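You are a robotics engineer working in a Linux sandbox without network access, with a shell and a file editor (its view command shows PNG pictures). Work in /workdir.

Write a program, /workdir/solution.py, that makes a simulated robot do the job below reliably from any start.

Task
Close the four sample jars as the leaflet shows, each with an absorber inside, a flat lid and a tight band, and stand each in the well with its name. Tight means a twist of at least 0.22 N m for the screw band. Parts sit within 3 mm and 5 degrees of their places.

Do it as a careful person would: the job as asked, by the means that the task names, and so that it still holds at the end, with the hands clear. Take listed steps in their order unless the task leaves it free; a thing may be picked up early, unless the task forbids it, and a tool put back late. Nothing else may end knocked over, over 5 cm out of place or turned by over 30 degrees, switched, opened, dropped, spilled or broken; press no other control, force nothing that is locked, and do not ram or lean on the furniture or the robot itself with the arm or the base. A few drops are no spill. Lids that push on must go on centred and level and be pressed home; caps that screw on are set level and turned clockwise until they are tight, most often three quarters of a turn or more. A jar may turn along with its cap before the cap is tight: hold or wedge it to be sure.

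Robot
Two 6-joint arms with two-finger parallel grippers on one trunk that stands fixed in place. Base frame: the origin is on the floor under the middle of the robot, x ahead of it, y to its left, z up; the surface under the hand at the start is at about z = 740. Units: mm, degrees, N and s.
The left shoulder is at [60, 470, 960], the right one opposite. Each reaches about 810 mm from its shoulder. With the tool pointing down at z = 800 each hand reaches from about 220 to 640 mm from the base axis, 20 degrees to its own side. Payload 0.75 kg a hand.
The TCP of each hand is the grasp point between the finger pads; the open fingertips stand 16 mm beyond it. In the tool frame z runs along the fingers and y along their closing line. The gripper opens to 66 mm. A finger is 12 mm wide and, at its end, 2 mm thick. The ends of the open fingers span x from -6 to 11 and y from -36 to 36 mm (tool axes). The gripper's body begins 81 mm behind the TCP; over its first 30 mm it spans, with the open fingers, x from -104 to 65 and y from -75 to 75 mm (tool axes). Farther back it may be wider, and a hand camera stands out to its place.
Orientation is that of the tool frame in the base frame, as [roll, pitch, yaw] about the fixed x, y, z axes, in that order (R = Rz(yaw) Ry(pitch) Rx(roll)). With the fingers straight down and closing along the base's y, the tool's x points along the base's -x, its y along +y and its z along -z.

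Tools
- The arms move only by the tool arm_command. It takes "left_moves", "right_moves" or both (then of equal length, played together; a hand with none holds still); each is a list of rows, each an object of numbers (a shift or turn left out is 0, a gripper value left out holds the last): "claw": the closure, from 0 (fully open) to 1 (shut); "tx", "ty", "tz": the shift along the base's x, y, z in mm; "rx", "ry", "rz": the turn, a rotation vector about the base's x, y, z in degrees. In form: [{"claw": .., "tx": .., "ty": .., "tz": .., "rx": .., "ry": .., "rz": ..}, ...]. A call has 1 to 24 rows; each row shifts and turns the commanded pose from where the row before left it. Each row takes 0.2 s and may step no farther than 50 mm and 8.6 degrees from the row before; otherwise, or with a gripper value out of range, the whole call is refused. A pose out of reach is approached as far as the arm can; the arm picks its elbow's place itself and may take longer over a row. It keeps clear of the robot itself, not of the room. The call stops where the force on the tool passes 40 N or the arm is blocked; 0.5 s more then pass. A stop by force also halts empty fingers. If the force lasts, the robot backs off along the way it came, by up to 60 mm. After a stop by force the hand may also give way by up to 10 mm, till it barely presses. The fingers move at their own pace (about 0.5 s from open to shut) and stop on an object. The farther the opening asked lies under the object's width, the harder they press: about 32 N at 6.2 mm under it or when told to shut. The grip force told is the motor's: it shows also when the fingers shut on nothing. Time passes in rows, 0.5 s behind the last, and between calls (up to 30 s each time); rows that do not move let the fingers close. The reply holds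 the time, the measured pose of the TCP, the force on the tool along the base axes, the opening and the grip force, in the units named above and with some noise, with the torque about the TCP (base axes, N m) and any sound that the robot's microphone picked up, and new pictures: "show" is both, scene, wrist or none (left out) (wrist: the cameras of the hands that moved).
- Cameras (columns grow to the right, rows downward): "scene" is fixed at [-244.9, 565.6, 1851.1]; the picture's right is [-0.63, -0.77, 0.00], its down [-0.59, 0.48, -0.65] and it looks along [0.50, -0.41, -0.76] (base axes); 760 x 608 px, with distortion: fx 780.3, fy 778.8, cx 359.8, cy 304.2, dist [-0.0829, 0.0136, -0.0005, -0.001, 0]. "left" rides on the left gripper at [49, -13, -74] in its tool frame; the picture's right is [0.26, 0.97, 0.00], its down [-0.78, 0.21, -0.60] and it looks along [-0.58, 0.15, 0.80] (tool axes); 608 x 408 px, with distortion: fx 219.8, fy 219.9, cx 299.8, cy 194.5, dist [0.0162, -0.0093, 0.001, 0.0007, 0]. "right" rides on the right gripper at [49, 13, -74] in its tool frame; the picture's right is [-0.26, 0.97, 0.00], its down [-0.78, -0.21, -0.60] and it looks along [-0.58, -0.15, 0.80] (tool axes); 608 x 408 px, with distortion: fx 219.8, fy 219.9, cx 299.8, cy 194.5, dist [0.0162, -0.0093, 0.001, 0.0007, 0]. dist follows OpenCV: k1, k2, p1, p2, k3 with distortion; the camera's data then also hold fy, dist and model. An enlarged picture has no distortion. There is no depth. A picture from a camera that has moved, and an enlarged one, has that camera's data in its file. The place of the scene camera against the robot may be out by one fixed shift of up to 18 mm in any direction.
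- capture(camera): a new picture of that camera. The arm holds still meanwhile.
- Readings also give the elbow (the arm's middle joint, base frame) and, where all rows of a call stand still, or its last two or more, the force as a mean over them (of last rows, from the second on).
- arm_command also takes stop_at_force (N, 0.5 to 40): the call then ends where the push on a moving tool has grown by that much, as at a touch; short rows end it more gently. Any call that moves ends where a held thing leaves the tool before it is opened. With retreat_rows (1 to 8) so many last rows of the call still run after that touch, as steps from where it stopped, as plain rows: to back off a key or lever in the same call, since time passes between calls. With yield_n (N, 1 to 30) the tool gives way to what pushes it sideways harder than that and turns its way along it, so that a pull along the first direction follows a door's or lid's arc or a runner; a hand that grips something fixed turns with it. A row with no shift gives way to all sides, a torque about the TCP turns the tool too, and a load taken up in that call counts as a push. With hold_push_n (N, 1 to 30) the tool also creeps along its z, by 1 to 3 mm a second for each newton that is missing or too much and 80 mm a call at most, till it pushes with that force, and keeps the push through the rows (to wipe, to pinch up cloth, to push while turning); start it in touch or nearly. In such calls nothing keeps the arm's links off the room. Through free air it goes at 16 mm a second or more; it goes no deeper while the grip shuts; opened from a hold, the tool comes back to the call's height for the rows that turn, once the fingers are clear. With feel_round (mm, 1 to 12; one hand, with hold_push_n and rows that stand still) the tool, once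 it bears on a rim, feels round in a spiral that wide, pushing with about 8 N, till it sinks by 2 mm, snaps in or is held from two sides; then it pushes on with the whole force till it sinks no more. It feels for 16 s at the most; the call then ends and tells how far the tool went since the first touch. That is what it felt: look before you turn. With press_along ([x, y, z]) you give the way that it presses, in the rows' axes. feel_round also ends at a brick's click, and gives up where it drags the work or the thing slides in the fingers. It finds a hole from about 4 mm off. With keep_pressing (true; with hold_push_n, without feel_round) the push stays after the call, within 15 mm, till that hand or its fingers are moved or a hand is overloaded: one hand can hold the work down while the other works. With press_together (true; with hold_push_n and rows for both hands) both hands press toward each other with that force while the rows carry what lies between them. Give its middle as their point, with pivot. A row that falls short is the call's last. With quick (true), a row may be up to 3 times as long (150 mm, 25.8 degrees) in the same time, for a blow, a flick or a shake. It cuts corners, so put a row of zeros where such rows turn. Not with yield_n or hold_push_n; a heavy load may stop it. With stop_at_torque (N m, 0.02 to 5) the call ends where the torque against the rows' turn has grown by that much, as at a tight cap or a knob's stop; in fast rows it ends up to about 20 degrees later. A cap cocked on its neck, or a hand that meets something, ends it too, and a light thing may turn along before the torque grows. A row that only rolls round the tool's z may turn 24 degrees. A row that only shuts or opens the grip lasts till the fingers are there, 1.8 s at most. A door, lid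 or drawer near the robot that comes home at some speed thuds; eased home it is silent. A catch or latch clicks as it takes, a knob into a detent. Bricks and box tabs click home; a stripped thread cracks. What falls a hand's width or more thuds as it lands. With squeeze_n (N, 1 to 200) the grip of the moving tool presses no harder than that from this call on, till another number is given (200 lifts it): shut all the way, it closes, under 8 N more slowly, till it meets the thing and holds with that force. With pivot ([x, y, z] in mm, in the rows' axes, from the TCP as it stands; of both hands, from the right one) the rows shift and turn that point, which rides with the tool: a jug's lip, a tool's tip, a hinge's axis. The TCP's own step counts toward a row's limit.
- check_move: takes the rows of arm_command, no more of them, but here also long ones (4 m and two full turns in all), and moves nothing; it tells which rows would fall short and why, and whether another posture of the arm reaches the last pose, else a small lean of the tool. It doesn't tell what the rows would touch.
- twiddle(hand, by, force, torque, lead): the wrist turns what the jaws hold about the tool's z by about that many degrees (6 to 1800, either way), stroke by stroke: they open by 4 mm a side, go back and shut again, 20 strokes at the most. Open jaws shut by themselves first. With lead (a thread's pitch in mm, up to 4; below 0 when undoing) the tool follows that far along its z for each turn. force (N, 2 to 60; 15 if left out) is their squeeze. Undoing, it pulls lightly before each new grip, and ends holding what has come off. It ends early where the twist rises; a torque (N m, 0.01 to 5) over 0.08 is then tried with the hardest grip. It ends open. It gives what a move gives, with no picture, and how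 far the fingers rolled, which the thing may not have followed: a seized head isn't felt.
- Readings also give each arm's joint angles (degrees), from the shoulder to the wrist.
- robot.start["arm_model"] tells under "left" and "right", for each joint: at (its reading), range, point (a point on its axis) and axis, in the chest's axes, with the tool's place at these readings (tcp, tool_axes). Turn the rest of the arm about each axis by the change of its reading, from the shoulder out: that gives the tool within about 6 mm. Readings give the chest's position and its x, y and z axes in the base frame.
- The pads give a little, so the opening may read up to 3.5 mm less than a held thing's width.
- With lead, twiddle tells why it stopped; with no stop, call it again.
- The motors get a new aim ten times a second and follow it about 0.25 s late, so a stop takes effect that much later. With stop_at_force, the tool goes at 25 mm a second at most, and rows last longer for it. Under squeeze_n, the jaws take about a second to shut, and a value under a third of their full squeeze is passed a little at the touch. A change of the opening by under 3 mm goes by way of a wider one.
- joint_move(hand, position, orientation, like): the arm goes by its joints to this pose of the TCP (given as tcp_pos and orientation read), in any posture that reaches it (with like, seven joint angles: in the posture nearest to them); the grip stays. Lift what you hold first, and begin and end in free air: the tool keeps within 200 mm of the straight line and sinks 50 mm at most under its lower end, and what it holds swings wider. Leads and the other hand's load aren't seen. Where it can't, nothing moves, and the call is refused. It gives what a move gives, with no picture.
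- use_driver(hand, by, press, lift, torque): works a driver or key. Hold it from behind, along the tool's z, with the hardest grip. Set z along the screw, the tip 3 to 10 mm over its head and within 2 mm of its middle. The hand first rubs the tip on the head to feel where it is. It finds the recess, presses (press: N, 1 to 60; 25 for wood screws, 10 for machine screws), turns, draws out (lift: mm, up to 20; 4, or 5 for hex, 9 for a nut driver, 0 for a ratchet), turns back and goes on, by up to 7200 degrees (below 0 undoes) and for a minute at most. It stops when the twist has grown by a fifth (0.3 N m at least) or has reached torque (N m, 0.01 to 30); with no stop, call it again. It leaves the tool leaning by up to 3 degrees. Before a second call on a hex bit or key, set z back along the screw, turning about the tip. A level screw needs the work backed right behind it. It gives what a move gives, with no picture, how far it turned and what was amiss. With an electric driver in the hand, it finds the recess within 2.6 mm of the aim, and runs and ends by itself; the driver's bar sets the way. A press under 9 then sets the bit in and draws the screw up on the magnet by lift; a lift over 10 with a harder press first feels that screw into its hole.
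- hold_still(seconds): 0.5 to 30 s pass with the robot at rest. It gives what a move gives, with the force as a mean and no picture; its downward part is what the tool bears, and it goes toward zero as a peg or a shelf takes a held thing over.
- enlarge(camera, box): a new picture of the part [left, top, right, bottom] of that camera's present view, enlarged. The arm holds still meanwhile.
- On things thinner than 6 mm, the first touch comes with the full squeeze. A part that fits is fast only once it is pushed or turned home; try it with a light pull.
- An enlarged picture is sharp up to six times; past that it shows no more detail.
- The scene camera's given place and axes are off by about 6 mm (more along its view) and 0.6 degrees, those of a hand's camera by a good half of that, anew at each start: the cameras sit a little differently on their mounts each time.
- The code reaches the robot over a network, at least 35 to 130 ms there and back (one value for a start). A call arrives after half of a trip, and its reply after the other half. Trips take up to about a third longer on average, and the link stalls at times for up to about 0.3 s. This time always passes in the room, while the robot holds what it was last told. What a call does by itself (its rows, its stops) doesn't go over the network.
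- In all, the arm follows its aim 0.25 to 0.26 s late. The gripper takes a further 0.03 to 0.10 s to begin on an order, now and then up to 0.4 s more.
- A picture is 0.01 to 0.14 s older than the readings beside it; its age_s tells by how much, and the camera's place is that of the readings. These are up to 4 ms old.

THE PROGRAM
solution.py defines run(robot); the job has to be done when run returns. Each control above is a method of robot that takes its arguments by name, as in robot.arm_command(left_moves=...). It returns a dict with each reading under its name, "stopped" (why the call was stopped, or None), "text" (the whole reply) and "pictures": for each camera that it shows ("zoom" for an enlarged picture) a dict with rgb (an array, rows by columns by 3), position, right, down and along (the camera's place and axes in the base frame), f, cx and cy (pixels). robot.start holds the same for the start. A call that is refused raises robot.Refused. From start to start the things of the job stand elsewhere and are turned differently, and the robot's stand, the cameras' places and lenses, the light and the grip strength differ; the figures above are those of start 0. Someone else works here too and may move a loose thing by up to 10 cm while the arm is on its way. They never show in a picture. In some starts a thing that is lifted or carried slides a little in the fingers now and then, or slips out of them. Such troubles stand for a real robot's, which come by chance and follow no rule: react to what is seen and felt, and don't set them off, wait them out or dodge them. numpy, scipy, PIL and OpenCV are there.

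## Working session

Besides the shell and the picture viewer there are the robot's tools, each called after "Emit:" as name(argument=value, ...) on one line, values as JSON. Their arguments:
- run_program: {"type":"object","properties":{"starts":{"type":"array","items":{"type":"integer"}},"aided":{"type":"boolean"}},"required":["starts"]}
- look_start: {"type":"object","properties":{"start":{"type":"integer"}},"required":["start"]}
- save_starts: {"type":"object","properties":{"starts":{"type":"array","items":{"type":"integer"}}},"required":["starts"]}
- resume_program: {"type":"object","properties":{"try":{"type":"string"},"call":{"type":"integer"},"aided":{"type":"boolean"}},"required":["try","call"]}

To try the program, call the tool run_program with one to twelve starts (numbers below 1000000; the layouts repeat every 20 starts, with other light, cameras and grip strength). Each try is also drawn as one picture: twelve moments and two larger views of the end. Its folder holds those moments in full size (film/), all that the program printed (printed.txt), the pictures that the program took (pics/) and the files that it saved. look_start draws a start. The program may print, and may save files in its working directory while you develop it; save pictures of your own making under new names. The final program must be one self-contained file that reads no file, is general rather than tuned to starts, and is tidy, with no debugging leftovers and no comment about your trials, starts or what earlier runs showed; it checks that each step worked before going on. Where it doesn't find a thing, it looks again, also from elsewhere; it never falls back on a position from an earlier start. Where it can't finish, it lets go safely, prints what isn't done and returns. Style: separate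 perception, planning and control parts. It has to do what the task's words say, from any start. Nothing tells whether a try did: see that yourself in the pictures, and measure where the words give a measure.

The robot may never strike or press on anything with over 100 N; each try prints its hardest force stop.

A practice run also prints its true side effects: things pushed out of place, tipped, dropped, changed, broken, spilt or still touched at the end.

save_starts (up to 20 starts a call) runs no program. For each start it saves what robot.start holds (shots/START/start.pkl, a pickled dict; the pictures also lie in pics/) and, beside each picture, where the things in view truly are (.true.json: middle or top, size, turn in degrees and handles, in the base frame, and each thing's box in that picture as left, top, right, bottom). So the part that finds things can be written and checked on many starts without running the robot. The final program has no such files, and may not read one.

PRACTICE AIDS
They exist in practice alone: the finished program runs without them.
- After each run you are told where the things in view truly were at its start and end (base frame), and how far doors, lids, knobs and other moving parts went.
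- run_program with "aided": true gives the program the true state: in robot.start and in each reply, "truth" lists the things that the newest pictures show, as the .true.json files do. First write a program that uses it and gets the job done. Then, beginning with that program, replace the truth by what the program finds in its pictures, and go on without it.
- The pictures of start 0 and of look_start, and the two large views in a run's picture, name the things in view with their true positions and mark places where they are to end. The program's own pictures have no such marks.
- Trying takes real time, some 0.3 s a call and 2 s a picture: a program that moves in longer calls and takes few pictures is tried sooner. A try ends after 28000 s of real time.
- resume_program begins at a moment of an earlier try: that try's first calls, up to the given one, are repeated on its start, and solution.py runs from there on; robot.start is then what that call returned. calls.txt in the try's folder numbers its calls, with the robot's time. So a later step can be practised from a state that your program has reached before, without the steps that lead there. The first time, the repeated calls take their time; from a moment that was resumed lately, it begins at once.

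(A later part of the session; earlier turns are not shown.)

```bash
cd /workdir; cat src/g_job.py
```

```text
RELEASE = {"jar": 0.0, "sachet": 40.0, "lid": 5.5, "band": 9.5}  # how far over its seat each kind is let go
SNUG, TIGHT = 0.15, 0.27  # N m: the twist at which a band is down on its lid, and the twist that it is given
THREAD = 3.6  # a band that has sunk farther than this is at the end of its thread
PATIENCE = 4200.0  # s; no step is begun after this time


class Missing(Setback):
    """A thing was looked for everywhere in vain."""


class Job:
    """The leaflet's steps, each with its check."""

    def __init__(self, robot):
        self.scout = Scout(robot)
        self.brought = {name: set() for name in WELLS}  # the kinds that were taken to each well
        self.squared = set()  # the wells whose lids were centred on their jars
        self.unturned = {}  # the height of each band before it was turned
        self.home = None  # where the holder stood before it was drawn near

    def attempt(self, step, *arguments, tries=4):
        """Run a step until it goes through; tells whether it did."""
        for _ in range(tries):
            try:
                step(*arguments)
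                return True
            except Setback as setback:
                print(f"Setback: {setback}.")
                self.recover()
                if isinstance(setback, Missing):
                    break
        return False

    def recover(self):
        """Get the working hand empty and into free air."""
        arm = self.scout.arms[self.scout.active or "left"]
        for _ in range(3):
            try:
                if arm.held and arm.width > GRIPS[arm.held.kind].widths[0]:
                    arm.rise(30.0)
                    self.put_aside(arm)
                else:
                    lost, arm.held, place = arm.held, None, np.r_[arm.pose[:2, 3], BOARD_Z]
                    if arm.force[2] > 15:
                        arm.rise(10.0)
                    arm.grip(arm.opening)
                    arm.rise(40.0)
                    if lost:
                        self.scout.take_in(self.scout.look(arm, place, distance=320.0), 150.0)
                return
            except Setback as setback:
                print(f"Setback: {setback}.")

    # ---- picking up and putting down

    def grasp(self, hand, thing, goal, steep=False):
        """The cost and the tool pose of this hand's best grasp of a thing that is to go to goal."""
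        return plan_grasp(self.scout.bodies[hand], self.scout.relief([thing.position, goal]), thing, goal, steep)

    def easiest(self, hands, things, goal):
        """The hand and the thing that make the easiest way to goal; the first hand unless that is hard for it."""
        options = []
        for hand in hands:
            if cheapest(options)[0] > 25:
                shoulder = self.scout.arms[hand].chain.shoulder
                options += [(min(self.grasp(hand, thing, goal)[0], 30 + thing.apart(shoulder) / 100)
                             + 20 * max(0, 0.85 - thing.quality), (hand, thing)) for thing in things]
        return cheapest(options)[1]

    def choose(self, kind, name, goal):
        """An arm, and a loose thing of this kind, seen by it from close by, that it can take to goal."""
        scout = self.scout
        hands = sorted(HANDS, key=lambda hand: hand != HAND_FOR[kind])
        for search in (None, (hands[:1], (0, 0)), (hands, (-35, 30)), (hands, (30, -35))):
            if search:
                scout.survey(*search)
            in_vain = []
            for _ in range(5):
                things = [thing for thing in scout.known(kind, name) if all(thing.apart(point) > 20 for point in in_vain)]
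                if not things:
                    break
                hand, thing = self.easiest(hands, things, goal)
                seen = scout.inspect(scout.use(hand), thing)
                if seen and np.isfinite(self.grasp(hand, seen, goal)[0]):
                    return scout.arms[hand], seen
                if not (seen and self.shift_aside(scout.arms[hand], seen)):
                    in_vain.append(thing.position)
        raise Missing(f"no {kind} is to be had")

    def shift_aside(self, arm, thing, barred=None):
        """Take a loose thing to a free spot in easy reach; tells whether there is a way to."""
        spot = plan_parking(arm.body, self.scout.relief([thing.position]), thing, barred)[1]
        if spot is None or thing.kind == "sachet" or not np.isfinite(self.grasp(arm.hand, thing, spot, True)[0]):
            return False
        self.pick(arm, thing, spot, steep=True)
        self.put_aside(arm, spot)
        return True

    def pick(self, arm, thing, goal, lift=25.0, steep=False):
        scout, grip = self.scout, GRIPS[thing.kind]
        T = need(self.grasp(arm.hand, thing, goal, steep), f"no way to grasp the {thing.kind}")
        arm.travel(shifted(T, hover_height(thing) * thing.axis), scout.relief())
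        if abs(arm.width - grip.opening) > 3:
            arm.grip(grip.opening)
        seen = refit(arm.look(thing.position, 45.0), thing, (3, 3, 1.5), 0.3 if thing.tilt < 4 else 2.0)
        if seen is None:
            raise Setback(f"the {thing.kind} is no longer where it was")
        T = shifted(T, seen.position - thing.position)
        if thing.kind == "band":
            arm.straddle(T, seen.position[2], seen.axis)
        else:
            arm.approach(T, within=1.0, tall=grip.tall, back=3 * thing.axis)
        if not grip.widths[0] < arm.grip(0.0, squeeze_n=grip.squeeze) < grip.widths[1]:
            raise Setback(f"the fingers missed the {thing.kind}")
        arm.held = seen.at(inv(arm.pose) @ seen.pose)
        arm.held.pose[1, 3] = 0.0
        arm.rise(lift)
        scout.loose = [old for old in scout.loose if old is not thing]

    def check_hold(self, arm, must_see=True):
        """Make sure that the thing is still held, and see how it now lies in the fingers."""
        held = arm.held
        side_on = held.kind == "jar" and angle_between(held.axis, arm.body.mount[:3, 3] - held.position) > 60
        if held.kind != "sachet" and (must_see or not side_on) and arm.width > GRIPS[held.kind].widths[0]:
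            held = find_held(arm.look(apply(arm.pose, held.position - 8 * held.axis), 50.0), arm.pose, held)
        if (held is None and must_see) or arm.width < GRIPS[arm.held.kind].widths[0]:
            raise Setback(f"the {arm.held.kind} is not in the fingers as it should be")
        arm.held = held or arm.held

    def bring_over(self, arm, goal, height, must_see=True):
        """Carry the held thing to height above goal and hold it level; gives the tool pose for letting go at goal."""
        T = None
        for _ in range(3):
            if T is not None and np.isfinite(strain(arm.body, shifted(T, height * UP))):
                arm.slide(shifted(T, height * UP))
            else:
                T = need(plan_release(arm.body, self.scout.relief([goal]), arm.held, goal), f"no way to put the {arm.held.kind} down")
                arm.travel(shifted(T, height * UP), self.scout.relief())
            self.check_hold(arm, must_see)
            T = levelled(T, arm.held, goal)
            if angle_between((arm.pose @ carried_frame(arm.held))[:3, 2], UP) < 2.5 and np.isfinite(strain(arm.body, T)):
                break
        return T

    def let_go(self, arm):
        width, arm.held = min(OPEN, arm.width + 9), None
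        arm.grip(width)
        arm.rise(35.0)

    def put_aside(self, arm, spot=None):
        if spot is None:
            spot = need(plan_parking(arm.body, self.scout.relief(), arm.held.at(arm.pose)), "no free spot")
        thing = arm.held.at(pose(spot))
        arm.approach(self.bring_over(arm, spot + UP, 20.0, must_see=False), within=3.0, tall=1.0)
        self.let_go(arm)
        self.scout.note(thing, True)

    # ---- the holder

    def clear_way(self, place):
        scout = self.scout
        for _ in range(8):
            things = in_the_way(scout.table, scout.holder, place, scout.loose)
            if not things:
                return
            arm = scout.use(HAND_FOR[things[0].kind])
            seen = scout.inspect(arm, things[0])
            if seen and in_the_way(scout.table, scout.holder, place, [seen]):
                if not self.shift_aside(arm, seen, corridor(scout.table, scout.holder, place, 20.0)):
                    break
        raise Setback("the holder's way is not clear")

    def fetch_holder(self):
        """Draw the holder to where both hands can work at all its wells."""
        scout = self.scout
        scout.look_at_holder(scout.use("left"))
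        place = plan_working_place(scout.bodies, scout.table, scout.holder, scout.loose)
        if place is scout.holder:
            return
        for _ in range(4):
            self.clear_way(place)
            arm = scout.use("left")
            view = scout.look(arm, (place + scout.holder)[:3, 3] / 2 - (40, 0, 0), distance=320.0)
            scout.refit_holder(view, 30.0)
            scout.take_in(view, 220.0)
            if not in_the_way(scout.table, scout.holder, place, scout.loose):
                break
        scout.look_at_holder(arm)
        shift = (place - scout.holder)[:3, 3]
        T = need(plan_drag(arm.body, scout.relief(holder=False), scout.holder, shift), "no way to grasp the holder")
        arm.grip(52.0)
        arm.travel(shifted(T, 25 * UP), scout.relief())
        before = scout.holder
        if not scout.glance(arm) or norm((scout.holder - before)[:2, 3]) > 6:
            scout.look_at_holder(arm)
            if norm((scout.holder - before)[:2, 3]) > 6:
                raise Setback("the holder is no longer where it was")
            arm.travel(shifted(T, 25 * UP), scout.relief())
        arm.approach(T, within=2.0, tall=1.5)
        if not 27 < arm.grip(0.0, squeeze_n=200) < 37:
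            raise Setback("the fingers missed the holder")
        self.home = scout.holder if self.home is None else self.home
        end = shifted(T, shift)
        arm.slide(end, step=6.0, learn=False)
        lag = (end - arm.pose)[:3, 3] * [1, 1, 0]
        if norm(lag) > 8:
            arm.slide(shifted(end, unit(lag) * min(norm(lag), 25.0)), step=4.0, learn=False)
        scout.holder = shifted(scout.holder, (arm.pose - T)[:3, 3] * [1, 1, 0])
        arm.grip(50.0)
        arm.rise(35.0)
        scout.look_at_holder(arm)
        if reach_cost(scout.bodies, scout.holder) > reach_cost(scout.bodies, place) + 2.5:
            raise Setback("the holder is not yet in reach")

    def return_holder(self):
        scout, arm = self.scout, self.scout.use("left")
        arm.grip(OPEN)
        for _ in range(6):
            scout.look_at_holder(arm)
            if self.home is None or norm((scout.holder - self.home)[:2, 3]) < 22:
                return
            relief = scout.relief()
            start, end = need(plan_push(arm.body, relief, scout.holder, self.home), "no way to push the holder")
            arm.travel(start, relief)
            arm.slide(end, step=5.0, learn=False)
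            way = (end - start)[:3, 3]
            arm.slide(shifted(end, -8 * unit(way)), learn=False)
            arm.rise(30.0)
            scout.set_holder(shifted(scout.holder, way - 10 * unit(way)))
        raise Setback("the holder is not back in its place")

    # ---- the leaflet's steps

    def topmost(self, arm, name, kinds):
        """What tops a well, among those of these kinds that were taken there."""
        kinds = [kind for kind in kinds if kind in self.brought[name]]
        return self.scout.examine(arm, name, kinds) if kinds else None

    def release_point(self, name, kind):
        return self.scout.seat(name, kind) + RELEASE[kind] * UP

    def stand_jar(self, name):
        scout, arm = self.scout, self.scout.use("left")
        jar = self.topmost(arm, name, ["jar"])
        if scout.sits_well(name, jar, "jar"):
            return
        scout.stacks[name].clear()
        if jar is None:
            arm, jar = self.choose("jar", name, scout.seat(name, "jar"))
        self.pick(arm, jar, scout.seat(name, "jar"))
        T = self.bring_over(arm, scout.seat(name, "jar"), 32.0)
        arm.slide(shifted(T, 25 * UP), step=3.0)
        self.brought[name].add("jar")
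        self.insert(arm, name)
        scout.stacks[name]["jar"] = arm.held.at(pose(scout.seat(name, "jar")))
        self.let_go(arm)
        if not scout.sits_well(name, scout.examine(arm, name, ["jar"]), "jar"):
            raise Setback(f"the {name} jar does not stand in its well")

    def insert(self, arm, name):
        """Let the held jar down into its well from just above it."""
        scout = self.scout
        for _ in range(4):
            self.check_hold(arm)
            fit = scout.glance(arm)
            mouth = well(fit.pose if fit else scout.holder, name)
            foot, top = apply(arm.held.pose, [0, 0, -arm.held.below]), arm.pose
            if not arm.sink(foot, mouth - 4 * UP):
                arm.feel_round(3.0)
            depth = mouth[2] - apply(arm.pose, foot)[2]
            if depth > 3:
                if arm.aim_known:
                    arm.slide(shifted(arm.pose, (depth - 16.5) * UP), step=2.0, learn=False)
                if mouth[2] - apply(arm.pose, foot)[2] > 12:
                    return
            arm.rise(max(depth, 0) + 12.0)
            arm.slide(levelled(top, arm.held, mouth + (arm.held.below + 7) * UP), step=4.0)
        raise Setback(f"the {name} jar does not go into its well")

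    def has_sachet(self, name):
        scout = self.scout
        return "sachet" in self.brought[name] and covered_filling(scout.look_in(scout.use("left"), name, -8),
                                                                  scout.stacks[name]["jar"]) > 150

    def add_sachet(self, name):
        if self.has_sachet(name):
            return
        goal = self.release_point(name, "sachet")
        arm, sachet = self.choose("sachet", None, goal)
        self.pick(arm, sachet, goal)
        self.bring_over(arm, goal, 25.0)
        self.scout.glance(arm)
        now = self.release_point(name, "sachet")
        goal = now if norm((now - goal)[:2]) > 2 else (now + goal) / 2
        arm.approach(levelled(arm.pose, arm.held, goal), carried_frame(arm.held)[:3, 3], 0.8, 1.5)
        self.brought[name].add("sachet")
        self.let_go(arm)
        if not self.has_sachet(name):
            raise Setback(f"no sachet lies in the {name} jar")

    def lay_on(self, arm, thing, name):
        """Take up a lid or band and lay it on a jar."""
        scout, kind, under = self.scout, thing.kind, UNDER[thing.kind]
        self.pick(arm, thing, self.release_point(name, kind), 30.0)
        if not scout.sits_well(name, scout.examine(arm, name, [under]), under, 6.5):
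            raise Setback(f"the {name} jar is not ready for its {kind}")
        goal = self.release_point(name, kind)
        self.bring_over(arm, goal, 16.0)
        if kind == "band":
            lid = scout.stacks[name]["lid"]
            lid = fit_thing(arm.past_load(arm.look(lid.position, 50.0)), lid, 2.5, (3, 3, 2), 0.2)
            if lid.quality > 0.6:
                goal[:2] += 0.7 * (lid.position - goal)[:2]
        self.drop_on(arm, name, goal)

    def drop_on(self, arm, name, goal):
        """Let the held lid or band go at goal, or so much higher that the fingers touch nothing."""
        T, foot = levelled(arm.pose, arm.held, goal), apply(arm.held.pose, [0, 0, -arm.held.below])
        jutting = apply(T, foot)[2] - apply(T, hand_points(arm.width))[:, 2].min()
        arm.place(shifted(T, max(jutting, 0.0) * UP), foot)
        self.brought[name].add(arm.held.kind)
        if arm.held.kind == "lid":
            self.squared.discard(name)
        self.let_go(arm)

    def lay_anew(self, arm, name, kind):
        """Lift off a lid or band that is caught, and lay it on again."""
        thing, goal = self.scout.stacks[name].pop(kind), self.release_point(name, kind)
        if kind == "band":
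            self.lay_on(arm, thing, name)
        else:  # the fingers may have the jar's neck too, so they rise too little to take it from its well
            self.pick(arm, thing, goal, 8.0)
            self.drop_on(arm, name, goal)

    def nudge(self, arm, name, thing):
        """Centre a lid or band that lies on its jar between the upright fingers; tells whether there is room to."""
        scout = self.scout
        T, way = plan_nudge(arm.body, thing, scout.seat(name, thing.kind))
        if T is None:
            return False
        arm.grip(OPEN)
        arm.travel(shifted(T, (thing.top + 24 - T[2, 3]) * UP), scout.relief())
        seen = refit(arm.look(thing.position, 45.0), thing, (3, 3, 2), 1.0)
        if seen is None:
            raise Setback(f"the {thing.kind} is no longer on the {name} jar")
        error = seen.position - thing.position
        centre = np.r_[(scout.seat(name, thing.kind) + error)[:2], T[2, 3]]
        if thing.kind == "band":  # its low side is brought up to the lid, so that its high side drops over the edge
            arm.straddle(shifted(T, error), seen.top)
            arm.trim(np.zeros(3), centre + 1.5 * way, 0.5)
            arm.grip(60.5, squeeze_n=10)
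            arm.grip(OPEN)
        else:  # the fingers close on it and on the jar's neck, from two sides in turn
            arm.approach(shifted(T, error), within=1.5, tall=1.5)
            across = T[:3, :3] @ rot_z(90 if arm.q[5] > 0 else -90)
            for R in (None, across):
                if R is not None:
                    arm.slide(pose(centre, R), learn=False)
                arm.trim(np.zeros(3), centre, 0.5, 4)
                arm.grip(0.0, squeeze_n=10)
                arm.grip(OPEN)
            self.squared.add(name)
        arm.rise(30.0)
        return True

    def is_set(self, name, top):
        """Whether what tops a well is ready to be built on. A lid's slight tilt is hard to tell by sight."""
        if top.kind == "lid":
            centred = top.apart(self.scout.seat(name, "lid")) < 2.3
            return name in self.squared and self.scout.sits_well(name, top, "lid", 5.2 if centred else 2.8)
        return self.scout.sits_well(name, top, top.kind)

    def cover(self, name, kinds, hand):
        """Build up a jar to the first of these kinds. Only the left hand can stand upright there and set things straight."""
        scout, arm, nudges = self.scout, self.scout.use(hand), 0
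        for _ in range(10):
            top = self.topmost(arm, name, kinds)
            if top is None:
                raise Setback(f"the {name} jar is not ready for its {kinds[0]}")
            if top.kind == kinds[0] and (hand == "right" or self.is_set(name, top)):
                return
            if self.is_set(name, top):
                kind = kinds[kinds.index(top.kind) - 1]
                arm, thing = self.choose(kind, None, self.release_point(name, kind))
                self.lay_on(arm, thing, name)
            elif arm.hand == "right":
                arm = scout.use("left")
            elif top.kind == "jar":
                self.stand_jar(name)
            elif nudges < (3 if top.kind == "band" else 1) and self.nudge(arm, name, top):
                nudges += 1
            else:
                nudges = 0
                self.lay_anew(arm, name, top.kind)
        raise Setback(f"the {kinds[0]} does not sit level on the {name} jar")

    def add_lid(self, name):
        self.cover(name, ["lid", "jar"], "right")

    def square_lid(self, name):
        self.cover(name, ["lid", "jar"], "left")

    def add_band(self, name):
        self.cover(name, ["band", "lid", "jar"], "right")

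    def tighten(self, name):
        """Turn the band clockwise, stroke by stroke, until it holds against the twist and goes down no farther.

        The hand bears down meanwhile, so that the jar is held on the well's floor and does not turn along."""
        self.cover(name, ["band", "lid", "jar"], "left")
        scout, arm = self.scout, self.scout.use("left")
        band, down, met, proof, push = scout.stacks[name]["band"], 0.0, False, 0, 18.0
        arm.grip(OPEN)
        for _ in range(10):
            arm.travel(upright_over(arm.body, band.position + 29 * UP, 135), scout.relief())
            band = refit(arm.look(band.position, 45.0), band, (3, 3, 3), 1.0)
            if not scout.sits_well(name, band, "band"):
                raise Setback(f"no band sits level on the {name} jar")
            before, down = down, self.unturned.setdefault(name, band.position[2]) - band.position[2]
            proof *= down - before < 0.35
            if proof >= (2 if down > THREAD else 3):
                return
            arm.approach(upright_over(arm.body, band.position + 6.5 * UP, 135), within=0.6, tall=0.8)
            if not 56.3 < arm.grip(0.0, squeeze_n=200) < 60.5:
                raise Setback("the fingers missed the band")
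            if down > (2.4 if met else THREAD):
                met, push = arm.screw(72.0, 4.0, push, TIGHT), min(push + 2, 22.0)
                proof += met * (2 if band.apart(arm.pose[:3, 3]) < 5 else 1)  # off the middle, the twist is less sure
            else:
                met = arm.screw(280.0, 8.0, 11.0, TIGHT if met else SNUG)
            arm.grip(OPEN)
            arm.rise(40.0)
        raise Setback(f"the band on the {name} jar is not tight")

    def work(self):
        """Do the job; gives what is left undone."""
        scout = self.scout
        if not (self.attempt(scout.calibrate, tries=2) and self.attempt(scout.survey, tries=2)):
            return ["everything: the holder was not found"]
        self.attempt(self.fetch_holder)
        undone = {}
        for step, hand, words in ((self.stand_jar, "left", "is not in its well"), (self.add_sachet, "left", "has no absorber"),
                                  (self.add_lid, "right", "has no lid"), (self.square_lid, "left", "has no level lid"),
                                  (self.add_band, "right", "has no band"), (self.tighten, "left", "is not tight")):
            shoulder = scout.arms[hand].chain.shoulder
            self.attempt(lambda: scout.look_at_holder(scout.use(hand)))
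            for name in sorted(WELLS, key=lambda name: -norm(well(scout.holder, name) - shoulder)):
                if name not in undone and not (scout.clock < PATIENCE and self.attempt(step, name)):
                    undone[name] = f"the {name} jar {words}"
        if not self.attempt(self.return_holder):
            undone["holder"] = "the holder is not back in its place"
        return list(undone.values())


def run(robot):
    job = Job(robot)
    undone = job.work()
    for hand in HANDS:
        job.attempt(job.scout.rest, hand)
    print("Not done: " + "; ".join(undone) + "." if undone else "All four jars are closed and stand in their wells.")
```

Emit:
run_program(starts=[131,132,134,137,138,120,121,122,123,124,125,126], aided=true)

```text
start 131: the program ran to its end; ended at 2113 s after 1233 calls; force stops 0; side effects: none; picture: runs/040_start131/film.png
truly, at the start (base frame, mm): jar holder middle [422.0, 33.0, 753.0], turned 111.0 degrees; tomato jar middle [661.0, 365.0, 777.0], turned 79.0 degrees; small absorber sachet middle [605.0, 410.0, 760.0], turned -94.0 degrees; flat lid middle [495.0, -189.0, 766.0], turned -96.0 degrees; spinach jar middle [442.0, 356.0, 784.0], turned -43.0 degrees; small absorber sachet middle [601.0, 354.0, 760.0], turned -94.0 degrees; flat lid middle [584.0, -198.0, 766.0], turned -96.0 degrees; pumpkin jar middle [403.0, 259.0, 784.0], turned 73.0 degrees; small absorber sachet middle [597.0, 298.0, 760.0], turned -94.0 degrees; flat lid middle [575.0, -287.0, 766.0], turned -96.0 degrees; beet jar middle [599.0, 481.0, 769.0], turned -133.0 degrees; small absorber sachet middle [593.0, 242.0, 760.0], turned -94.0 degrees; flat lid middle [566.0, -375.0, 766.0], turned -96.0 degrees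; screw band middle [368.0, -142.0, 757.0], turned 100.0 degrees; screw band middle [424.0, -276.0, 762.0], turned 108.0 degrees; screw band middle [314.0, -281.0, 747.0], turned 20.0 degrees
truly, at the end (base frame, mm): jar holder middle [407.0, 30.0, 753.0], turned 109.0 degrees; tomato jar middle [371.0, -29.0, 779.0], turned -108.0 degrees; flat lid middle [342.0, 59.0, 807.0], turned -69.0 degrees; spinach jar middle [343.0, 58.0, 779.0], turned -119.0 degrees; flat lid middle [426.0, 87.0, 807.0], turned -79.0 degrees; pumpkin jar middle [455.0, -1.0, 779.0], turned 26.0 degrees; flat lid middle [456.0, -1.0, 807.0], turned -86.0 degrees; beet jar middle [426.0, 86.0, 779.0], turned 124.0 degrees; flat lid middle [372.0, -28.0, 807.0], turned -74.0 degrees; screw band middle [426.0, 86.0, 805.0], turned -36.0 degrees; screw band middle [455.0, -1.0, 805.0], turned 172.0 degrees; screw band middle [371.0, -29.0, 806.0], turned 66.0 degrees; screw band middle [343.0, 58.0, 805.0], turned -124.0 degrees; jar board middle [499.0, 333.0, 747.0], turned -94.0 degrees; lid board middle [486.0, -278.0, 752.0], turned -96.0 degrees
Setback: the fingers missed the band.
Setback: the tomato jar is not ready for its band.
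Setback: the tomato jar is not ready for its band.
Setback: the tomato jar is not ready for its band.
Not done: the tomato jar is not tight.

start 132: the program ran to its end; ended at 1985 s after 1172 calls; force stops 0; side effects: none; picture: runs/040_start132/film.png
truly, at the start (base frame, mm): jar holder middle [420.0, 35.0, 753.0], turned 93.0 degrees; tomato jar middle [399.0, 178.0, 776.0], turned -22.0 degrees; small absorber sachet middle [474.0, 423.0, 760.0], turned -80.0 degrees; flat lid middle [401.0, -173.0, 766.0], turned -86.0 degrees; spinach jar middle [303.0, 320.0, 784.0], turned -133.0 degrees; small absorber sachet middle [483.0, 368.0, 760.0], turned -80.0 degrees; flat lid middle [490.0, -166.0, 766.0], turned -86.0 degrees; pumpkin jar middle [240.0, 58.0, 769.0], turned -78.0 degrees; small absorber sachet middle [493.0, 313.0, 760.0], turned -80.0 degrees; flat lid middle [497.0, -255.0, 766.0], turned -86.0 degrees; small absorber sachet middle [502.0, 258.0, 760.0], turned -80.0 degrees; flat lid middle [504.0, -343.0, 766.0], turned -86.0 degrees; screw band middle [409.0, -243.0, 762.0], turned -89.0 degrees; screw band middle [291.0, -303.0, 762.0], turned 116.0 degrees; screw band middle [428.0, -373.0, 762.0], turned 23.0 degrees; screw band middle [588.0, -342.0, 747.0], turned 73.0 degrees
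truly, at the end (base frame, mm): jar holder middle [417.0, 43.0, 753.0], turned 94.0 degrees; tomato jar middle [369.0, -6.0, 779.0], turned -41.0 degrees; flat lid middle [369.0, -6.0, 807.0], turned -103.0 degrees; spinach jar middle [362.0, 85.0, 779.0], turned 173.0 degrees; flat lid middle [449.0, 92.0, 807.0], turned -145.0 degrees; pumpkin jar middle [456.0, 0.0, 779.0], turned 179.0 degrees; flat lid middle [363.0, 85.0, 807.0], turned -110.0 degrees; beet jar middle [449.0, 92.0, 779.0], turned 12.0 degrees; flat lid middle [456.0, 0.0, 807.0], turned -115.0 degrees; screw band middle [362.0, 85.0, 805.0], turned -135.0 degrees; screw band middle [369.0, -6.0, 805.0], turned 169.0 degrees; screw band middle [456.0, 0.0, 805.0], turned -44.0 degrees; screw band middle [449.0, 92.0, 805.0], turned 112.0 degrees; jar board middle [389.0, 324.0, 747.0], turned -80.0 degrees; lid board middle [408.0, -262.0, 752.0], turned -86.0 degrees
All four jars are closed and stand in their wells.

start 134: the program ran to its end; ended at 2180 s after 1287 calls; force stops 1, the hardest at 43 N; side effects: none; picture: runs/040_start134/film.png
truly, at the start (base frame, mm): jar holder middle [497.0, 82.0, 753.0], turned -97.0 degrees; tomato jar middle [505.0, 357.0, 784.0], turned 2.0 degrees; small absorber sachet middle [604.0, 429.0, 760.0], turned -88.0 degrees; flat lid middle [449.0, -164.0, 766.0], turned -74.0 degrees; spinach jar middle [501.0, 431.0, 784.0], turned 8.0 degrees; small absorber sachet middle [607.0, 373.0, 760.0], turned -88.0 degrees; flat lid middle [535.0, -139.0, 766.0], turned -74.0 degrees; pumpkin jar middle [341.0, 119.0, 769.0], turned 88.0 degrees; small absorber sachet middle [609.0, 317.0, 760.0], turned -88.0 degrees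; flat lid middle [559.0, -225.0, 766.0], turned -74.0 degrees; beet jar middle [409.0, 424.0, 784.0], turned 40.0 degrees; small absorber sachet middle [611.0, 261.0, 760.0], turned -88.0 degrees; flat lid middle [583.0, -310.0, 766.0], turned -74.0 degrees; screw band middle [353.0, -388.0, 756.0], turned 32.0 degrees; screw band middle [329.0, -18.0, 747.0], turned 133.0 degrees; screw band middle [337.0, -289.0, 759.0], turned -23.0 degrees
truly, at the end (base frame, mm): jar holder middle [487.0, 66.0, 753.0], turned -101.0 degrees; tomato jar middle [546.0, 102.0, 779.0], turned -57.0 degrees; flat lid middle [442.0, 28.0, 807.0], turned -96.0 degrees; spinach jar middle [528.0, 11.0, 779.0], turned -49.0 degrees; flat lid middle [545.0, 103.0, 807.0], turned -134.0 degrees; pumpkin jar middle [432.0, 258.0, 784.0], turned 104.0 degrees; flat lid middle [528.0, 11.0, 807.0], turned -85.0 degrees; beet jar middle [442.0, 28.0, 779.0], turned -60.0 degrees; flat lid middle [432.0, 258.0, 812.0], turned 31.0 degrees; screw band middle [432.0, 258.0, 814.0], turned -108.0 degrees; screw band middle [442.0, 28.0, 805.0], turned 54.0 degrees; screw band middle [528.0, 11.0, 805.0], turned 161.0 degrees; screw band middle [546.0, 102.0, 805.0], turned -4.0 degrees; jar board middle [508.0, 341.0, 747.0], turned -88.0 degrees; lid board middle [473.0, -249.0, 752.0], turned -74.0 degrees
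Setback: the band is no longer where it was.
Setback: the pumpkin jar is not ready for its band.
Setback: the left arm stopped: stopped in row 18 (left hand): the force on the tool passed its limit at 43 N (the readings are from after the stop); the commanded pose is now the measured one.
Setback: the pumpkin jar is not ready for its band.
Setback: the pumpkin jar is not ready for its band.
Setback: the pumpkin jar is not ready for its band.
Not done: the pumpkin jar is not tight.

start 137: the program ran to its end; ended at 2637 s after 1488 calls; force stops 2, the hardest at 40 N; side effects: none; picture: runs/040_start137/film.png
truly, at the start (base frame, mm): jar holder middle [509.0, 33.0, 753.0], turned -87.0 degrees; tomato jar middle [542.0, 318.0, 784.0], turned 126.0 degrees; small absorber sachet middle [621.0, 456.0, 760.0], turned -90.0 degrees; flat lid middle [450.0, -136.0, 766.0], turned -85.0 degrees; spinach jar middle [678.0, 423.0, 777.0], turned -81.0 degrees; small absorber sachet middle [621.0, 400.0, 760.0], turned -90.0 degrees; flat lid middle [539.0, -128.0, 766.0], turned -85.0 degrees; pumpkin jar middle [468.0, 447.0, 784.0], turned 91.0 degrees; small absorber sachet middle [622.0, 344.0, 760.0], turned -90.0 degrees; flat lid middle [547.0, -216.0, 766.0], turned -85.0 degrees; beet jar middle [323.0, 129.0, 769.0], turned 12.0 degrees; small absorber sachet middle [622.0, 288.0, 760.0], turned -90.0 degrees; flat lid middle [555.0, -305.0, 766.0], turned -85.0 degrees; screw band middle [323.0, 27.0, 747.0], turned 26.0 degrees; screw band middle [329.0, -275.0, 762.0], turned -156.0 degrees; screw band middle [339.0, -94.0, 760.0], turned -51.0 degrees
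truly, at the end (base frame, mm): jar holder middle [500.0, 43.0, 753.0], turned -90.0 degrees; tomato jar middle [551.0, 90.0, 779.0], turned 37.0 degrees; flat lid middle [463.0, -2.0, 807.0], turned -134.0 degrees; spinach jar middle [551.0, -3.0, 779.0], turned -91.0 degrees; flat lid middle [552.0, 89.0, 807.0], turned -159.0 degrees; pumpkin jar middle [463.0, 89.0, 779.0], turned 13.0 degrees; flat lid middle [463.0, 89.0, 807.0], turned -110.0 degrees; beet jar middle [463.0, -2.0, 779.0], turned -70.0 degrees; flat lid middle [551.0, -3.0, 807.0], turned -156.0 degrees; screw band middle [463.0, 89.0, 805.0], turned -79.0 degrees; screw band middle [463.0, -2.0, 805.0], turned 152.0 degrees; screw band middle [551.0, 90.0, 805.0], turned -153.0 degrees; screw band middle [551.0, -3.0, 805.0], turned -117.0 degrees; jar board middle [522.0, 371.0, 747.0], turned -90.0 degrees; lid board middle [459.0, -224.0, 752.0], turned -85.0 degrees
Setback: the left arm stopped: stopped in row 6 (left hand): the force on the tool passed its limit at 40 N (the readings are from after the stop); the commanded pose is now the measured one.
All four jars are closed and stand in their wells.

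start 138: the program ran to its end; ended at 2091 s after 1226 calls; force stops 0; side effects: none; picture: runs/040_start138/film.png
truly, at the start (base frame, mm): jar holder middle [496.0, 18.0, 753.0], turned 8.0 degrees; tomato jar middle [485.0, 498.0, 769.0], turned 47.0 degrees; small absorber sachet middle [493.0, 421.0, 760.0], turned -77.0 degrees; flat lid middle [432.0, -203.0, 766.0], turned -100.0 degrees; spinach jar middle [314.0, 148.0, 777.0], turned -130.0 degrees; small absorber sachet middle [506.0, 367.0, 760.0], turned -77.0 degrees; flat lid middle [519.0, -218.0, 766.0], turned -100.0 degrees; pumpkin jar middle [334.0, -10.0, 769.0], turned -99.0 degrees; small absorber sachet middle [518.0, 312.0, 760.0], turned -77.0 degrees; flat lid middle [504.0, -306.0, 766.0], turned -100.0 degrees; beet jar middle [395.0, 361.0, 784.0], turned -52.0 degrees; flat lid middle [488.0, -394.0, 766.0], turned -100.0 degrees; screw band middle [345.0, -157.0, 762.0], turned 34.0 degrees; screw band middle [299.0, -268.0, 762.0], turned 153.0 degrees; screw band middle [289.0, -382.0, 762.0], turned 171.0 degrees; screw band middle [404.0, -268.0, 762.0], turned 170.0 degrees
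truly, at the end (base frame, mm): jar holder middle [498.0, 28.0, 753.0], turned 5.0 degrees; tomato jar middle [447.0, 76.0, 779.0], turned -51.0 degrees; flat lid middle [546.0, -4.0, 807.0], turned -145.0 degrees; spinach jar middle [539.0, 84.0, 779.0], turned -144.0 degrees; flat lid middle [539.0, 84.0, 807.0], turned -172.0 degrees; pumpkin jar middle [454.0, -11.0, 779.0], turned -121.0 degrees; flat lid middle [447.0, 75.0, 807.0], turned -139.0 degrees; beet jar middle [546.0, -3.0, 779.0], turned -116.0 degrees; flat lid middle [454.0, -11.0, 807.0], turned -76.0 degrees; screw band middle [539.0, 84.0, 805.0], turned -93.0 degrees; screw band middle [546.0, -3.0, 805.0], turned 39.0 degrees; screw band middle [454.0, -11.0, 805.0], turned -67.0 degrees; screw band middle [447.0, 76.0, 805.0], turned 80.0 degrees; jar board middle [414.0, 318.0, 747.0], turned -77.0 degrees; lid board middle [416.0, -290.0, 752.0], turned -100.0 degrees
All four jars are closed and stand in their wells.

start 120: the program ran to its end; ended at 2114 s after 1267 calls; force stops 0; side effects: none; picture: runs/040_start120/film.png
truly, at the start (base frame, mm): jar holder middle [535.0, 75.0, 753.0], turned 96.0 degrees; tomato jar middle [360.0, 454.0, 777.0], turned 110.0 degrees; small absorber sachet middle [559.0, 396.0, 760.0], turned -90.0 degrees; flat lid middle [454.0, -150.0, 766.0], turned -89.0 degrees; spinach jar middle [343.0, 174.0, 778.0], turned -78.0 degrees; small absorber sachet middle [559.0, 340.0, 760.0], turned -90.0 degrees; flat lid middle [543.0, -148.0, 766.0], turned -89.0 degrees; pumpkin jar middle [474.0, 341.0, 784.0], turned 26.0 degrees; small absorber sachet middle [559.0, 284.0, 760.0], turned -90.0 degrees; flat lid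 middle [544.0, -237.0, 766.0], turned -89.0 degrees; beet jar middle [365.0, 347.0, 784.0], turned 176.0 degrees; small absorber sachet middle [559.0, 228.0, 760.0], turned -90.0 degrees; flat lid middle [545.0, -326.0, 766.0], turned -89.0 degrees; screw band middle [340.0, 67.0, 747.0], turned -33.0 degrees; screw band middle [428.0, -448.0, 747.0], turned 86.0 degrees; screw band middle [302.0, -384.0, 754.0], turned -71.0 degrees
truly, at the end (base frame, mm): jar holder middle [525.0, 72.0, 753.0], turned 93.0 degrees; tomato jar middle [475.0, 24.0, 779.0], turned -72.0 degrees; flat lid middle [563.0, 28.0, 807.0], turned -103.0 degrees; spinach jar middle [470.0, 114.0, 779.0], turned -90.0 degrees; flat lid middle [557.0, 120.0, 807.0], turned -167.0 degrees; pumpkin jar middle [563.0, 27.0, 779.0], turned -34.0 degrees; flat lid middle [471.0, 114.0, 807.0], turned -98.0 degrees; beet jar middle [558.0, 119.0, 779.0], turned 82.0 degrees; flat lid middle [475.0, 24.0, 807.0], turned -70.0 degrees; screw band middle [558.0, 119.0, 805.0], turned 170.0 degrees; screw band middle [563.0, 27.0, 805.0], turned 36.0 degrees; screw band middle [475.0, 24.0, 805.0], turned 60.0 degrees; screw band middle [470.0, 114.0, 805.0], turned 124.0 degrees; jar board middle [458.0, 312.0, 747.0], turned -90.0 degrees; lid board middle [455.0, -239.0, 752.0], turned -89.0 degrees
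All four jars are closed and stand in their wells.

start 121: the program ran to its end; ended at 1861 s after 1073 calls; force stops 0; side effects: none; picture: runs/040_start121/film.png
truly, at the start (base frame, mm): jar holder middle [411.0, 80.0, 753.0], turned 70.0 degrees; tomato jar middle [601.0, 176.0, 769.0], turned 54.0 degrees; small absorber sachet middle [592.0, 474.0, 760.0], turned -86.0 degrees; flat lid middle [514.0, -170.0, 766.0], turned -88.0 degrees; spinach jar middle [422.0, 321.0, 784.0], turned -116.0 degrees; small absorber sachet middle [596.0, 418.0, 760.0], turned -86.0 degrees; flat lid middle [603.0, -166.0, 766.0], turned -88.0 degrees; pumpkin jar middle [315.0, 340.0, 769.0], turned -98.0 degrees; small absorber sachet middle [600.0, 362.0, 760.0], turned -86.0 degrees; flat lid middle [606.0, -255.0, 766.0], turned -88.0 degrees; beet jar middle [474.0, 520.0, 778.0], turned 27.0 degrees; small absorber sachet middle [604.0, 306.0, 760.0], turned -86.0 degrees; flat lid middle [610.0, -344.0, 766.0], turned -88.0 degrees; screw band middle [536.0, -300.0, 762.0], turned 95.0 degrees; screw band middle [595.0, -425.0, 747.0], turned 131.0 degrees; screw band middle [389.0, -173.0, 762.0], turned -165.0 degrees
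truly, at the end (base frame, mm): jar holder middle [399.0, 73.0, 753.0], turned 70.0 degrees; tomato jar middle [334.0, 48.0, 779.0], turned 20.0 degrees; flat lid middle [416.0, 18.0, 807.0], turned -72.0 degrees; spinach jar middle [365.0, 134.0, 779.0], turned 166.0 degrees; flat lid middle [448.0, 104.0, 807.0], turned -120.0 degrees; pumpkin jar middle [416.0, 18.0, 779.0], turned -127.0 degrees; flat lid middle [366.0, 134.0, 807.0], turned -122.0 degrees; beet jar middle [447.0, 104.0, 779.0], turned -137.0 degrees; flat lid middle [334.0, 47.0, 807.0], turned -62.0 degrees; screw band middle [334.0, 48.0, 805.0], turned 114.0 degrees; screw band middle [447.0, 104.0, 805.0], turned -134.0 degrees; screw band middle [416.0, 18.0, 805.0], turned -170.0 degrees; screw band middle [365.0, 134.0, 805.0], turned 176.0 degrees; jar board middle [499.0, 383.0, 747.0], turned -86.0 degrees; lid board middle [517.0, -259.0, 752.0], turned -88.0 degrees
All four jars are closed and stand in their wells.

start 122: the program ran to its end; ended at 1899 s after 1128 calls; force stops 0; side effects: none; picture: runs/040_start122/film.png
truly, at the start (base frame, mm): jar holder middle [473.0, 66.0, 753.0], turned 91.0 degrees; tomato jar middle [461.0, 210.0, 776.0], turned -142.0 degrees; small absorber sachet middle [586.0, 439.0, 760.0], turned -90.0 degrees; flat lid middle [492.0, -154.0, 766.0], turned -88.0 degrees; spinach jar middle [524.0, 375.0, 784.0], turned -136.0 degrees; small absorber sachet middle [586.0, 383.0, 760.0], turned -90.0 degrees; flat lid middle [581.0, -151.0, 766.0], turned -88.0 degrees; pumpkin jar middle [666.0, 388.0, 769.0], turned 124.0 degrees; small absorber sachet middle [586.0, 327.0, 760.0], turned -90.0 degrees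; flat lid middle [583.0, -240.0, 766.0], turned -88.0 degrees; beet jar middle [316.0, 362.0, 769.0], turned -5.0 degrees; small absorber sachet middle [586.0, 271.0, 760.0], turned -90.0 degrees; flat lid middle [586.0, -329.0, 766.0], turned -88.0 degrees; screw band middle [395.0, -115.0, 762.0], turned -108.0 degrees; screw band middle [454.0, -378.0, 762.0], turned -94.0 degrees; screw band middle [308.0, -263.0, 747.0], turned 6.0 degrees
truly, at the end (base frame, mm): jar holder middle [461.0, 58.0, 753.0], turned 91.0 degrees; tomato jar middle [410.0, 11.0, 779.0], turned -133.0 degrees; flat lid middle [410.0, 11.0, 807.0], turned -82.0 degrees; spinach jar middle [407.0, 102.0, 779.0], turned 177.0 degrees; flat lid middle [495.0, 106.0, 807.0], turned -51.0 degrees; pumpkin jar middle [589.0, -29.0, 768.0], turned 180.0 degrees; flat lid middle [408.0, 102.0, 807.0], turned -45.0 degrees; beet jar middle [495.0, 105.0, 779.0], turned -57.0 degrees; flat lid middle [590.0, 0.0, 768.0], turned 174.0 degrees; screw band middle [590.0, -2.0, 769.0], turned 177.0 degrees; screw band middle [407.0, 102.0, 805.0], turned 2.0 degrees; screw band middle [410.0, 11.0, 805.0], turned -39.0 degrees; screw band middle [495.0, 105.0, 805.0], turned -25.0 degrees; jar board middle [486.0, 355.0, 747.0], turned -90.0 degrees; lid board middle [494.0, -243.0, 752.0], turned -88.0 degrees
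Setback: the fingers missed the band.
Setback: the holder is not where it was.
Setback: the pumpkin jar is not ready for its band.
Setback: the pumpkin jar is not ready for its band.
Not done: the pumpkin jar is not tight.

start 123: the program ran to its end; ended at 2374 s after 1297 calls; force stops 0; side effects: none; picture: runs/040_start123/film.png
truly, at the start (base frame, mm): jar holder middle [554.0, 82.0, 753.0], turned -13.0 degrees; tomato jar middle [341.0, 83.0, 769.0], turned 166.0 degrees; small absorber sachet middle [620.0, 426.0, 760.0], turned -88.0 degrees; flat lid middle [492.0, -163.0, 766.0], turned -99.0 degrees; spinach jar middle [371.0, 282.0, 778.0], turned -109.0 degrees; small absorber sachet middle [622.0, 370.0, 760.0], turned -88.0 degrees; flat lid middle [580.0, -177.0, 766.0], turned -99.0 degrees; pumpkin jar middle [568.0, 250.0, 784.0], turned -116.0 degrees; small absorber sachet middle [623.0, 314.0, 760.0], turned -88.0 degrees; flat lid middle [566.0, -265.0, 766.0], turned -99.0 degrees; beet jar middle [614.0, 529.0, 769.0], turned 12.0 degrees; small absorber sachet middle [625.0, 258.0, 760.0], turned -88.0 degrees; flat lid middle [552.0, -353.0, 766.0], turned -99.0 degrees; screw band middle [366.0, -44.0, 747.0], turned 100.0 degrees; screw band middle [379.0, -155.0, 762.0], turned -49.0 degrees; screw band middle [321.0, -348.0, 756.0], turned 85.0 degrees
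truly, at the end (base frame, mm): jar holder middle [543.0, 69.0, 753.0], turned -14.0 degrees; tomato jar middle [510.0, 129.0, 779.0], turned 162.0 degrees; flat lid middle [578.0, 23.0, 807.0], turned -66.0 degrees; spinach jar middle [599.0, 108.0, 779.0], turned -159.0 degrees; flat lid middle [599.0, 109.0, 807.0], turned -39.0 degrees; pumpkin jar middle [489.0, 46.0, 779.0], turned -156.0 degrees; flat lid middle [510.0, 130.0, 807.0], turned -41.0 degrees; beet jar middle [578.0, 23.0, 779.0], turned -39.0 degrees; flat lid middle [490.0, 47.0, 807.0], turned -65.0 degrees; screw band middle [599.0, 108.0, 805.0], turned 165.0 degrees; screw band middle [578.0, 23.0, 805.0], turned -2.0 degrees; screw band middle [489.0, 46.0, 805.0], turned -11.0 degrees; screw band middle [510.0, 129.0, 805.0], turned -15.0 degrees; jar board middle [521.0, 339.0, 747.0], turned -88.0 degrees; lid board middle [478.0, -251.0, 752.0], turned -99.0 degrees
Setback: the fingers missed the band.
Setback: the fingers missed the band.
Setback: the fingers missed the band.
All four jars are closed and stand in their wells.

start 124: the program ran to its end; ended at 2014 s after 1181 calls; force stops 0; side effects: none; picture: runs/040_start124/film.png
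truly, at the start (base frame, mm): jar holder middle [548.0, 75.0, 753.0], turned -86.0 degrees; tomato jar middle [452.0, 342.0, 784.0], turned -174.0 degrees; small absorber sachet middle [613.0, 415.0, 760.0], turned -104.0 degrees; flat lid middle [434.0, -117.0, 766.0], turned -83.0 degrees; spinach jar middle [491.0, 511.0, 776.0], turned 76.0 degrees; small absorber sachet middle [599.0, 361.0, 760.0], turned -104.0 degrees; flat lid middle [523.0, -107.0, 766.0], turned -83.0 degrees; pumpkin jar middle [453.0, 218.0, 776.0], turned -90.0 degrees; small absorber sachet middle [585.0, 307.0, 760.0], turned -104.0 degrees; flat lid middle [533.0, -195.0, 766.0], turned -83.0 degrees; beet jar middle [345.0, 254.0, 778.0], turned -21.0 degrees; small absorber sachet middle [572.0, 252.0, 760.0], turned -104.0 degrees; flat lid middle [544.0, -283.0, 766.0], turned -83.0 degrees; screw band middle [666.0, -288.0, 747.0], turned 157.0 degrees; screw band middle [384.0, 59.0, 747.0], turned -109.0 degrees; screw band middle [442.0, -286.0, 762.0], turned 157.0 degrees
truly, at the end (base frame, mm): jar holder middle [539.0, 73.0, 753.0], turned -86.0 degrees; tomato jar middle [586.0, 123.0, 779.0], turned 138.0 degrees; flat lid middle [505.0, 26.0, 807.0], turned -108.0 degrees; spinach jar middle [593.0, 31.0, 779.0], turned -86.0 degrees; flat lid middle [586.0, 122.0, 807.0], turned -120.0 degrees; pumpkin jar middle [498.0, 116.0, 779.0], turned -72.0 degrees; flat lid middle [498.0, 117.0, 807.0], turned -107.0 degrees; beet jar middle [505.0, 25.0, 779.0], turned -12.0 degrees; flat lid middle [593.0, 30.0, 807.0], turned -68.0 degrees; screw band middle [498.0, 116.0, 805.0], turned 156.0 degrees; screw band middle [586.0, 123.0, 805.0], turned -90.0 degrees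; screw band middle [593.0, 31.0, 805.0], turned -69.0 degrees; screw band middle [505.0, 25.0, 805.0], turned 163.0 degrees; jar board middle [495.0, 358.0, 747.0], turned -104.0 degrees; lid board middle [445.0, -206.0, 752.0], turned -83.0 degrees
Setback: the spinach jar is not ready for its band.
All four jars are closed and stand in their wells.

start 125: the program ran to its end; ended at 2107 s after 1236 calls; force stops 0; side effects: none; picture: runs/040_start125/film.png
truly, at the start (base frame, mm): jar holder middle [536.0, 60.0, 753.0], turned -82.0 degrees; tomato jar middle [324.0, 123.0, 769.0], turned 172.0 degrees; flat lid middle [486.0, -136.0, 766.0], turned -90.0 degrees; spinach jar middle [399.0, 238.0, 769.0], turned 176.0 degrees; small absorber sachet middle [581.0, 386.0, 760.0], turned -100.0 degrees; flat lid middle [575.0, -136.0, 766.0], turned -90.0 degrees; pumpkin jar middle [655.0, 409.0, 769.0], turned -81.0 degrees; small absorber sachet middle [571.0, 331.0, 760.0], turned -100.0 degrees; flat lid middle [575.0, -225.0, 766.0], turned -90.0 degrees; beet jar middle [365.0, 442.0, 784.0], turned 47.0 degrees; small absorber sachet middle [561.0, 276.0, 760.0], turned -100.0 degrees; flat lid middle [575.0, -314.0, 766.0], turned -90.0 degrees; screw band middle [394.0, -409.0, 747.0], turned -101.0 degrees; screw band middle [342.0, -16.0, 747.0], turned 148.0 degrees; screw band middle [309.0, -214.0, 747.0], turned -8.0 degrees; screw band middle [399.0, -114.0, 762.0], turned 42.0 degrees
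truly, at the end (base frame, mm): jar holder middle [526.0, 69.0, 753.0], turned -84.0 degrees; tomato jar middle [571.0, 120.0, 779.0], turned 162.0 degrees; flat lid middle [485.0, 110.0, 807.0], turned -113.0 degrees; spinach jar middle [581.0, 28.0, 779.0], turned 135.0 degrees; flat lid middle [571.0, 121.0, 807.0], turned -112.0 degrees; pumpkin jar middle [484.0, 110.0, 779.0], turned -144.0 degrees; flat lid middle [494.0, 19.0, 807.0], turned -52.0 degrees; beet jar middle [494.0, 20.0, 779.0], turned -51.0 degrees; flat lid middle [581.0, 28.0, 807.0], turned -68.0 degrees; screw band middle [484.0, 110.0, 805.0], turned -159.0 degrees; screw band middle [571.0, 120.0, 805.0], turned 48.0 degrees; screw band middle [581.0, 28.0, 805.0], turned -131.0 degrees; screw band middle [494.0, 20.0, 805.0], turned 13.0 degrees; jar board middle [477.0, 376.0, 747.0], turned -100.0 degrees; lid board middle [486.0, -225.0, 752.0], turned -90.0 degrees
All four jars are closed and stand in their wells.

start 126: the program ran to its end; ended at 1933 s after 1156 calls; force stops 0; side effects: none; picture: runs/040_start126/film.png
truly, at the start (base frame, mm): jar holder middle [491.0, 45.0, 753.0], turned -8.0 degrees; tomato jar middle [337.0, 231.0, 769.0], turned 115.0 degrees; small absorber sachet middle [556.0, 475.0, 760.0], turned -77.0 degrees; flat lid middle [470.0, -132.0, 766.0], turned -90.0 degrees; spinach jar middle [476.0, 226.0, 777.0], turned 23.0 degrees; small absorber sachet middle [569.0, 421.0, 760.0], turned -77.0 degrees; flat lid middle [559.0, -132.0, 766.0], turned -90.0 degrees; pumpkin jar middle [486.0, 487.0, 784.0], turned 17.0 degrees; small absorber sachet middle [582.0, 366.0, 760.0], turned -77.0 degrees; flat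 lid middle [559.0, -221.0, 766.0], turned -90.0 degrees; beet jar middle [353.0, 336.0, 784.0], turned 89.0 degrees; small absorber sachet middle [595.0, 312.0, 760.0], turned -77.0 degrees; flat lid middle [559.0, -310.0, 766.0], turned -90.0 degrees; screw band middle [398.0, -392.0, 747.0], turned 164.0 degrees; screw band middle [574.0, -407.0, 747.0], turned -150.0 degrees; screw band middle [476.0, -243.0, 762.0], turned -104.0 degrees
truly, at the end (base frame, mm): jar holder middle [430.0, 64.0, 753.0], turned -7.0 degrees; tomato jar middle [390.0, 121.0, 779.0], turned 91.0 degrees; flat lid middle [389.0, 121.0, 807.0], turned -116.0 degrees; spinach jar middle [481.0, 110.0, 779.0], turned 23.0 degrees; flat lid middle [482.0, 110.0, 807.0], turned -136.0 degrees; pumpkin jar middle [379.0, 34.0, 779.0], turned -73.0 degrees; flat lid middle [378.0, 35.0, 807.0], turned -89.0 degrees; beet jar middle [470.0, 23.0, 779.0], turned 40.0 degrees; flat lid middle [470.0, 22.0, 807.0], turned -78.0 degrees; screw band middle [470.0, 23.0, 805.0], turned 93.0 degrees; screw band middle [390.0, 121.0, 805.0], turned 174.0 degrees; screw band middle [379.0, 34.0, 805.0], turned -109.0 degrees; screw band middle [481.0, 110.0, 805.0], turned 174.0 degrees; jar board middle [478.0, 370.0, 747.0], turned -77.0 degrees; lid board middle [470.0, -221.0, 752.0], turned -90.0 degrees
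Setback: the holder is no longer where it was.
All four jars are closed and stand in their wells.
```

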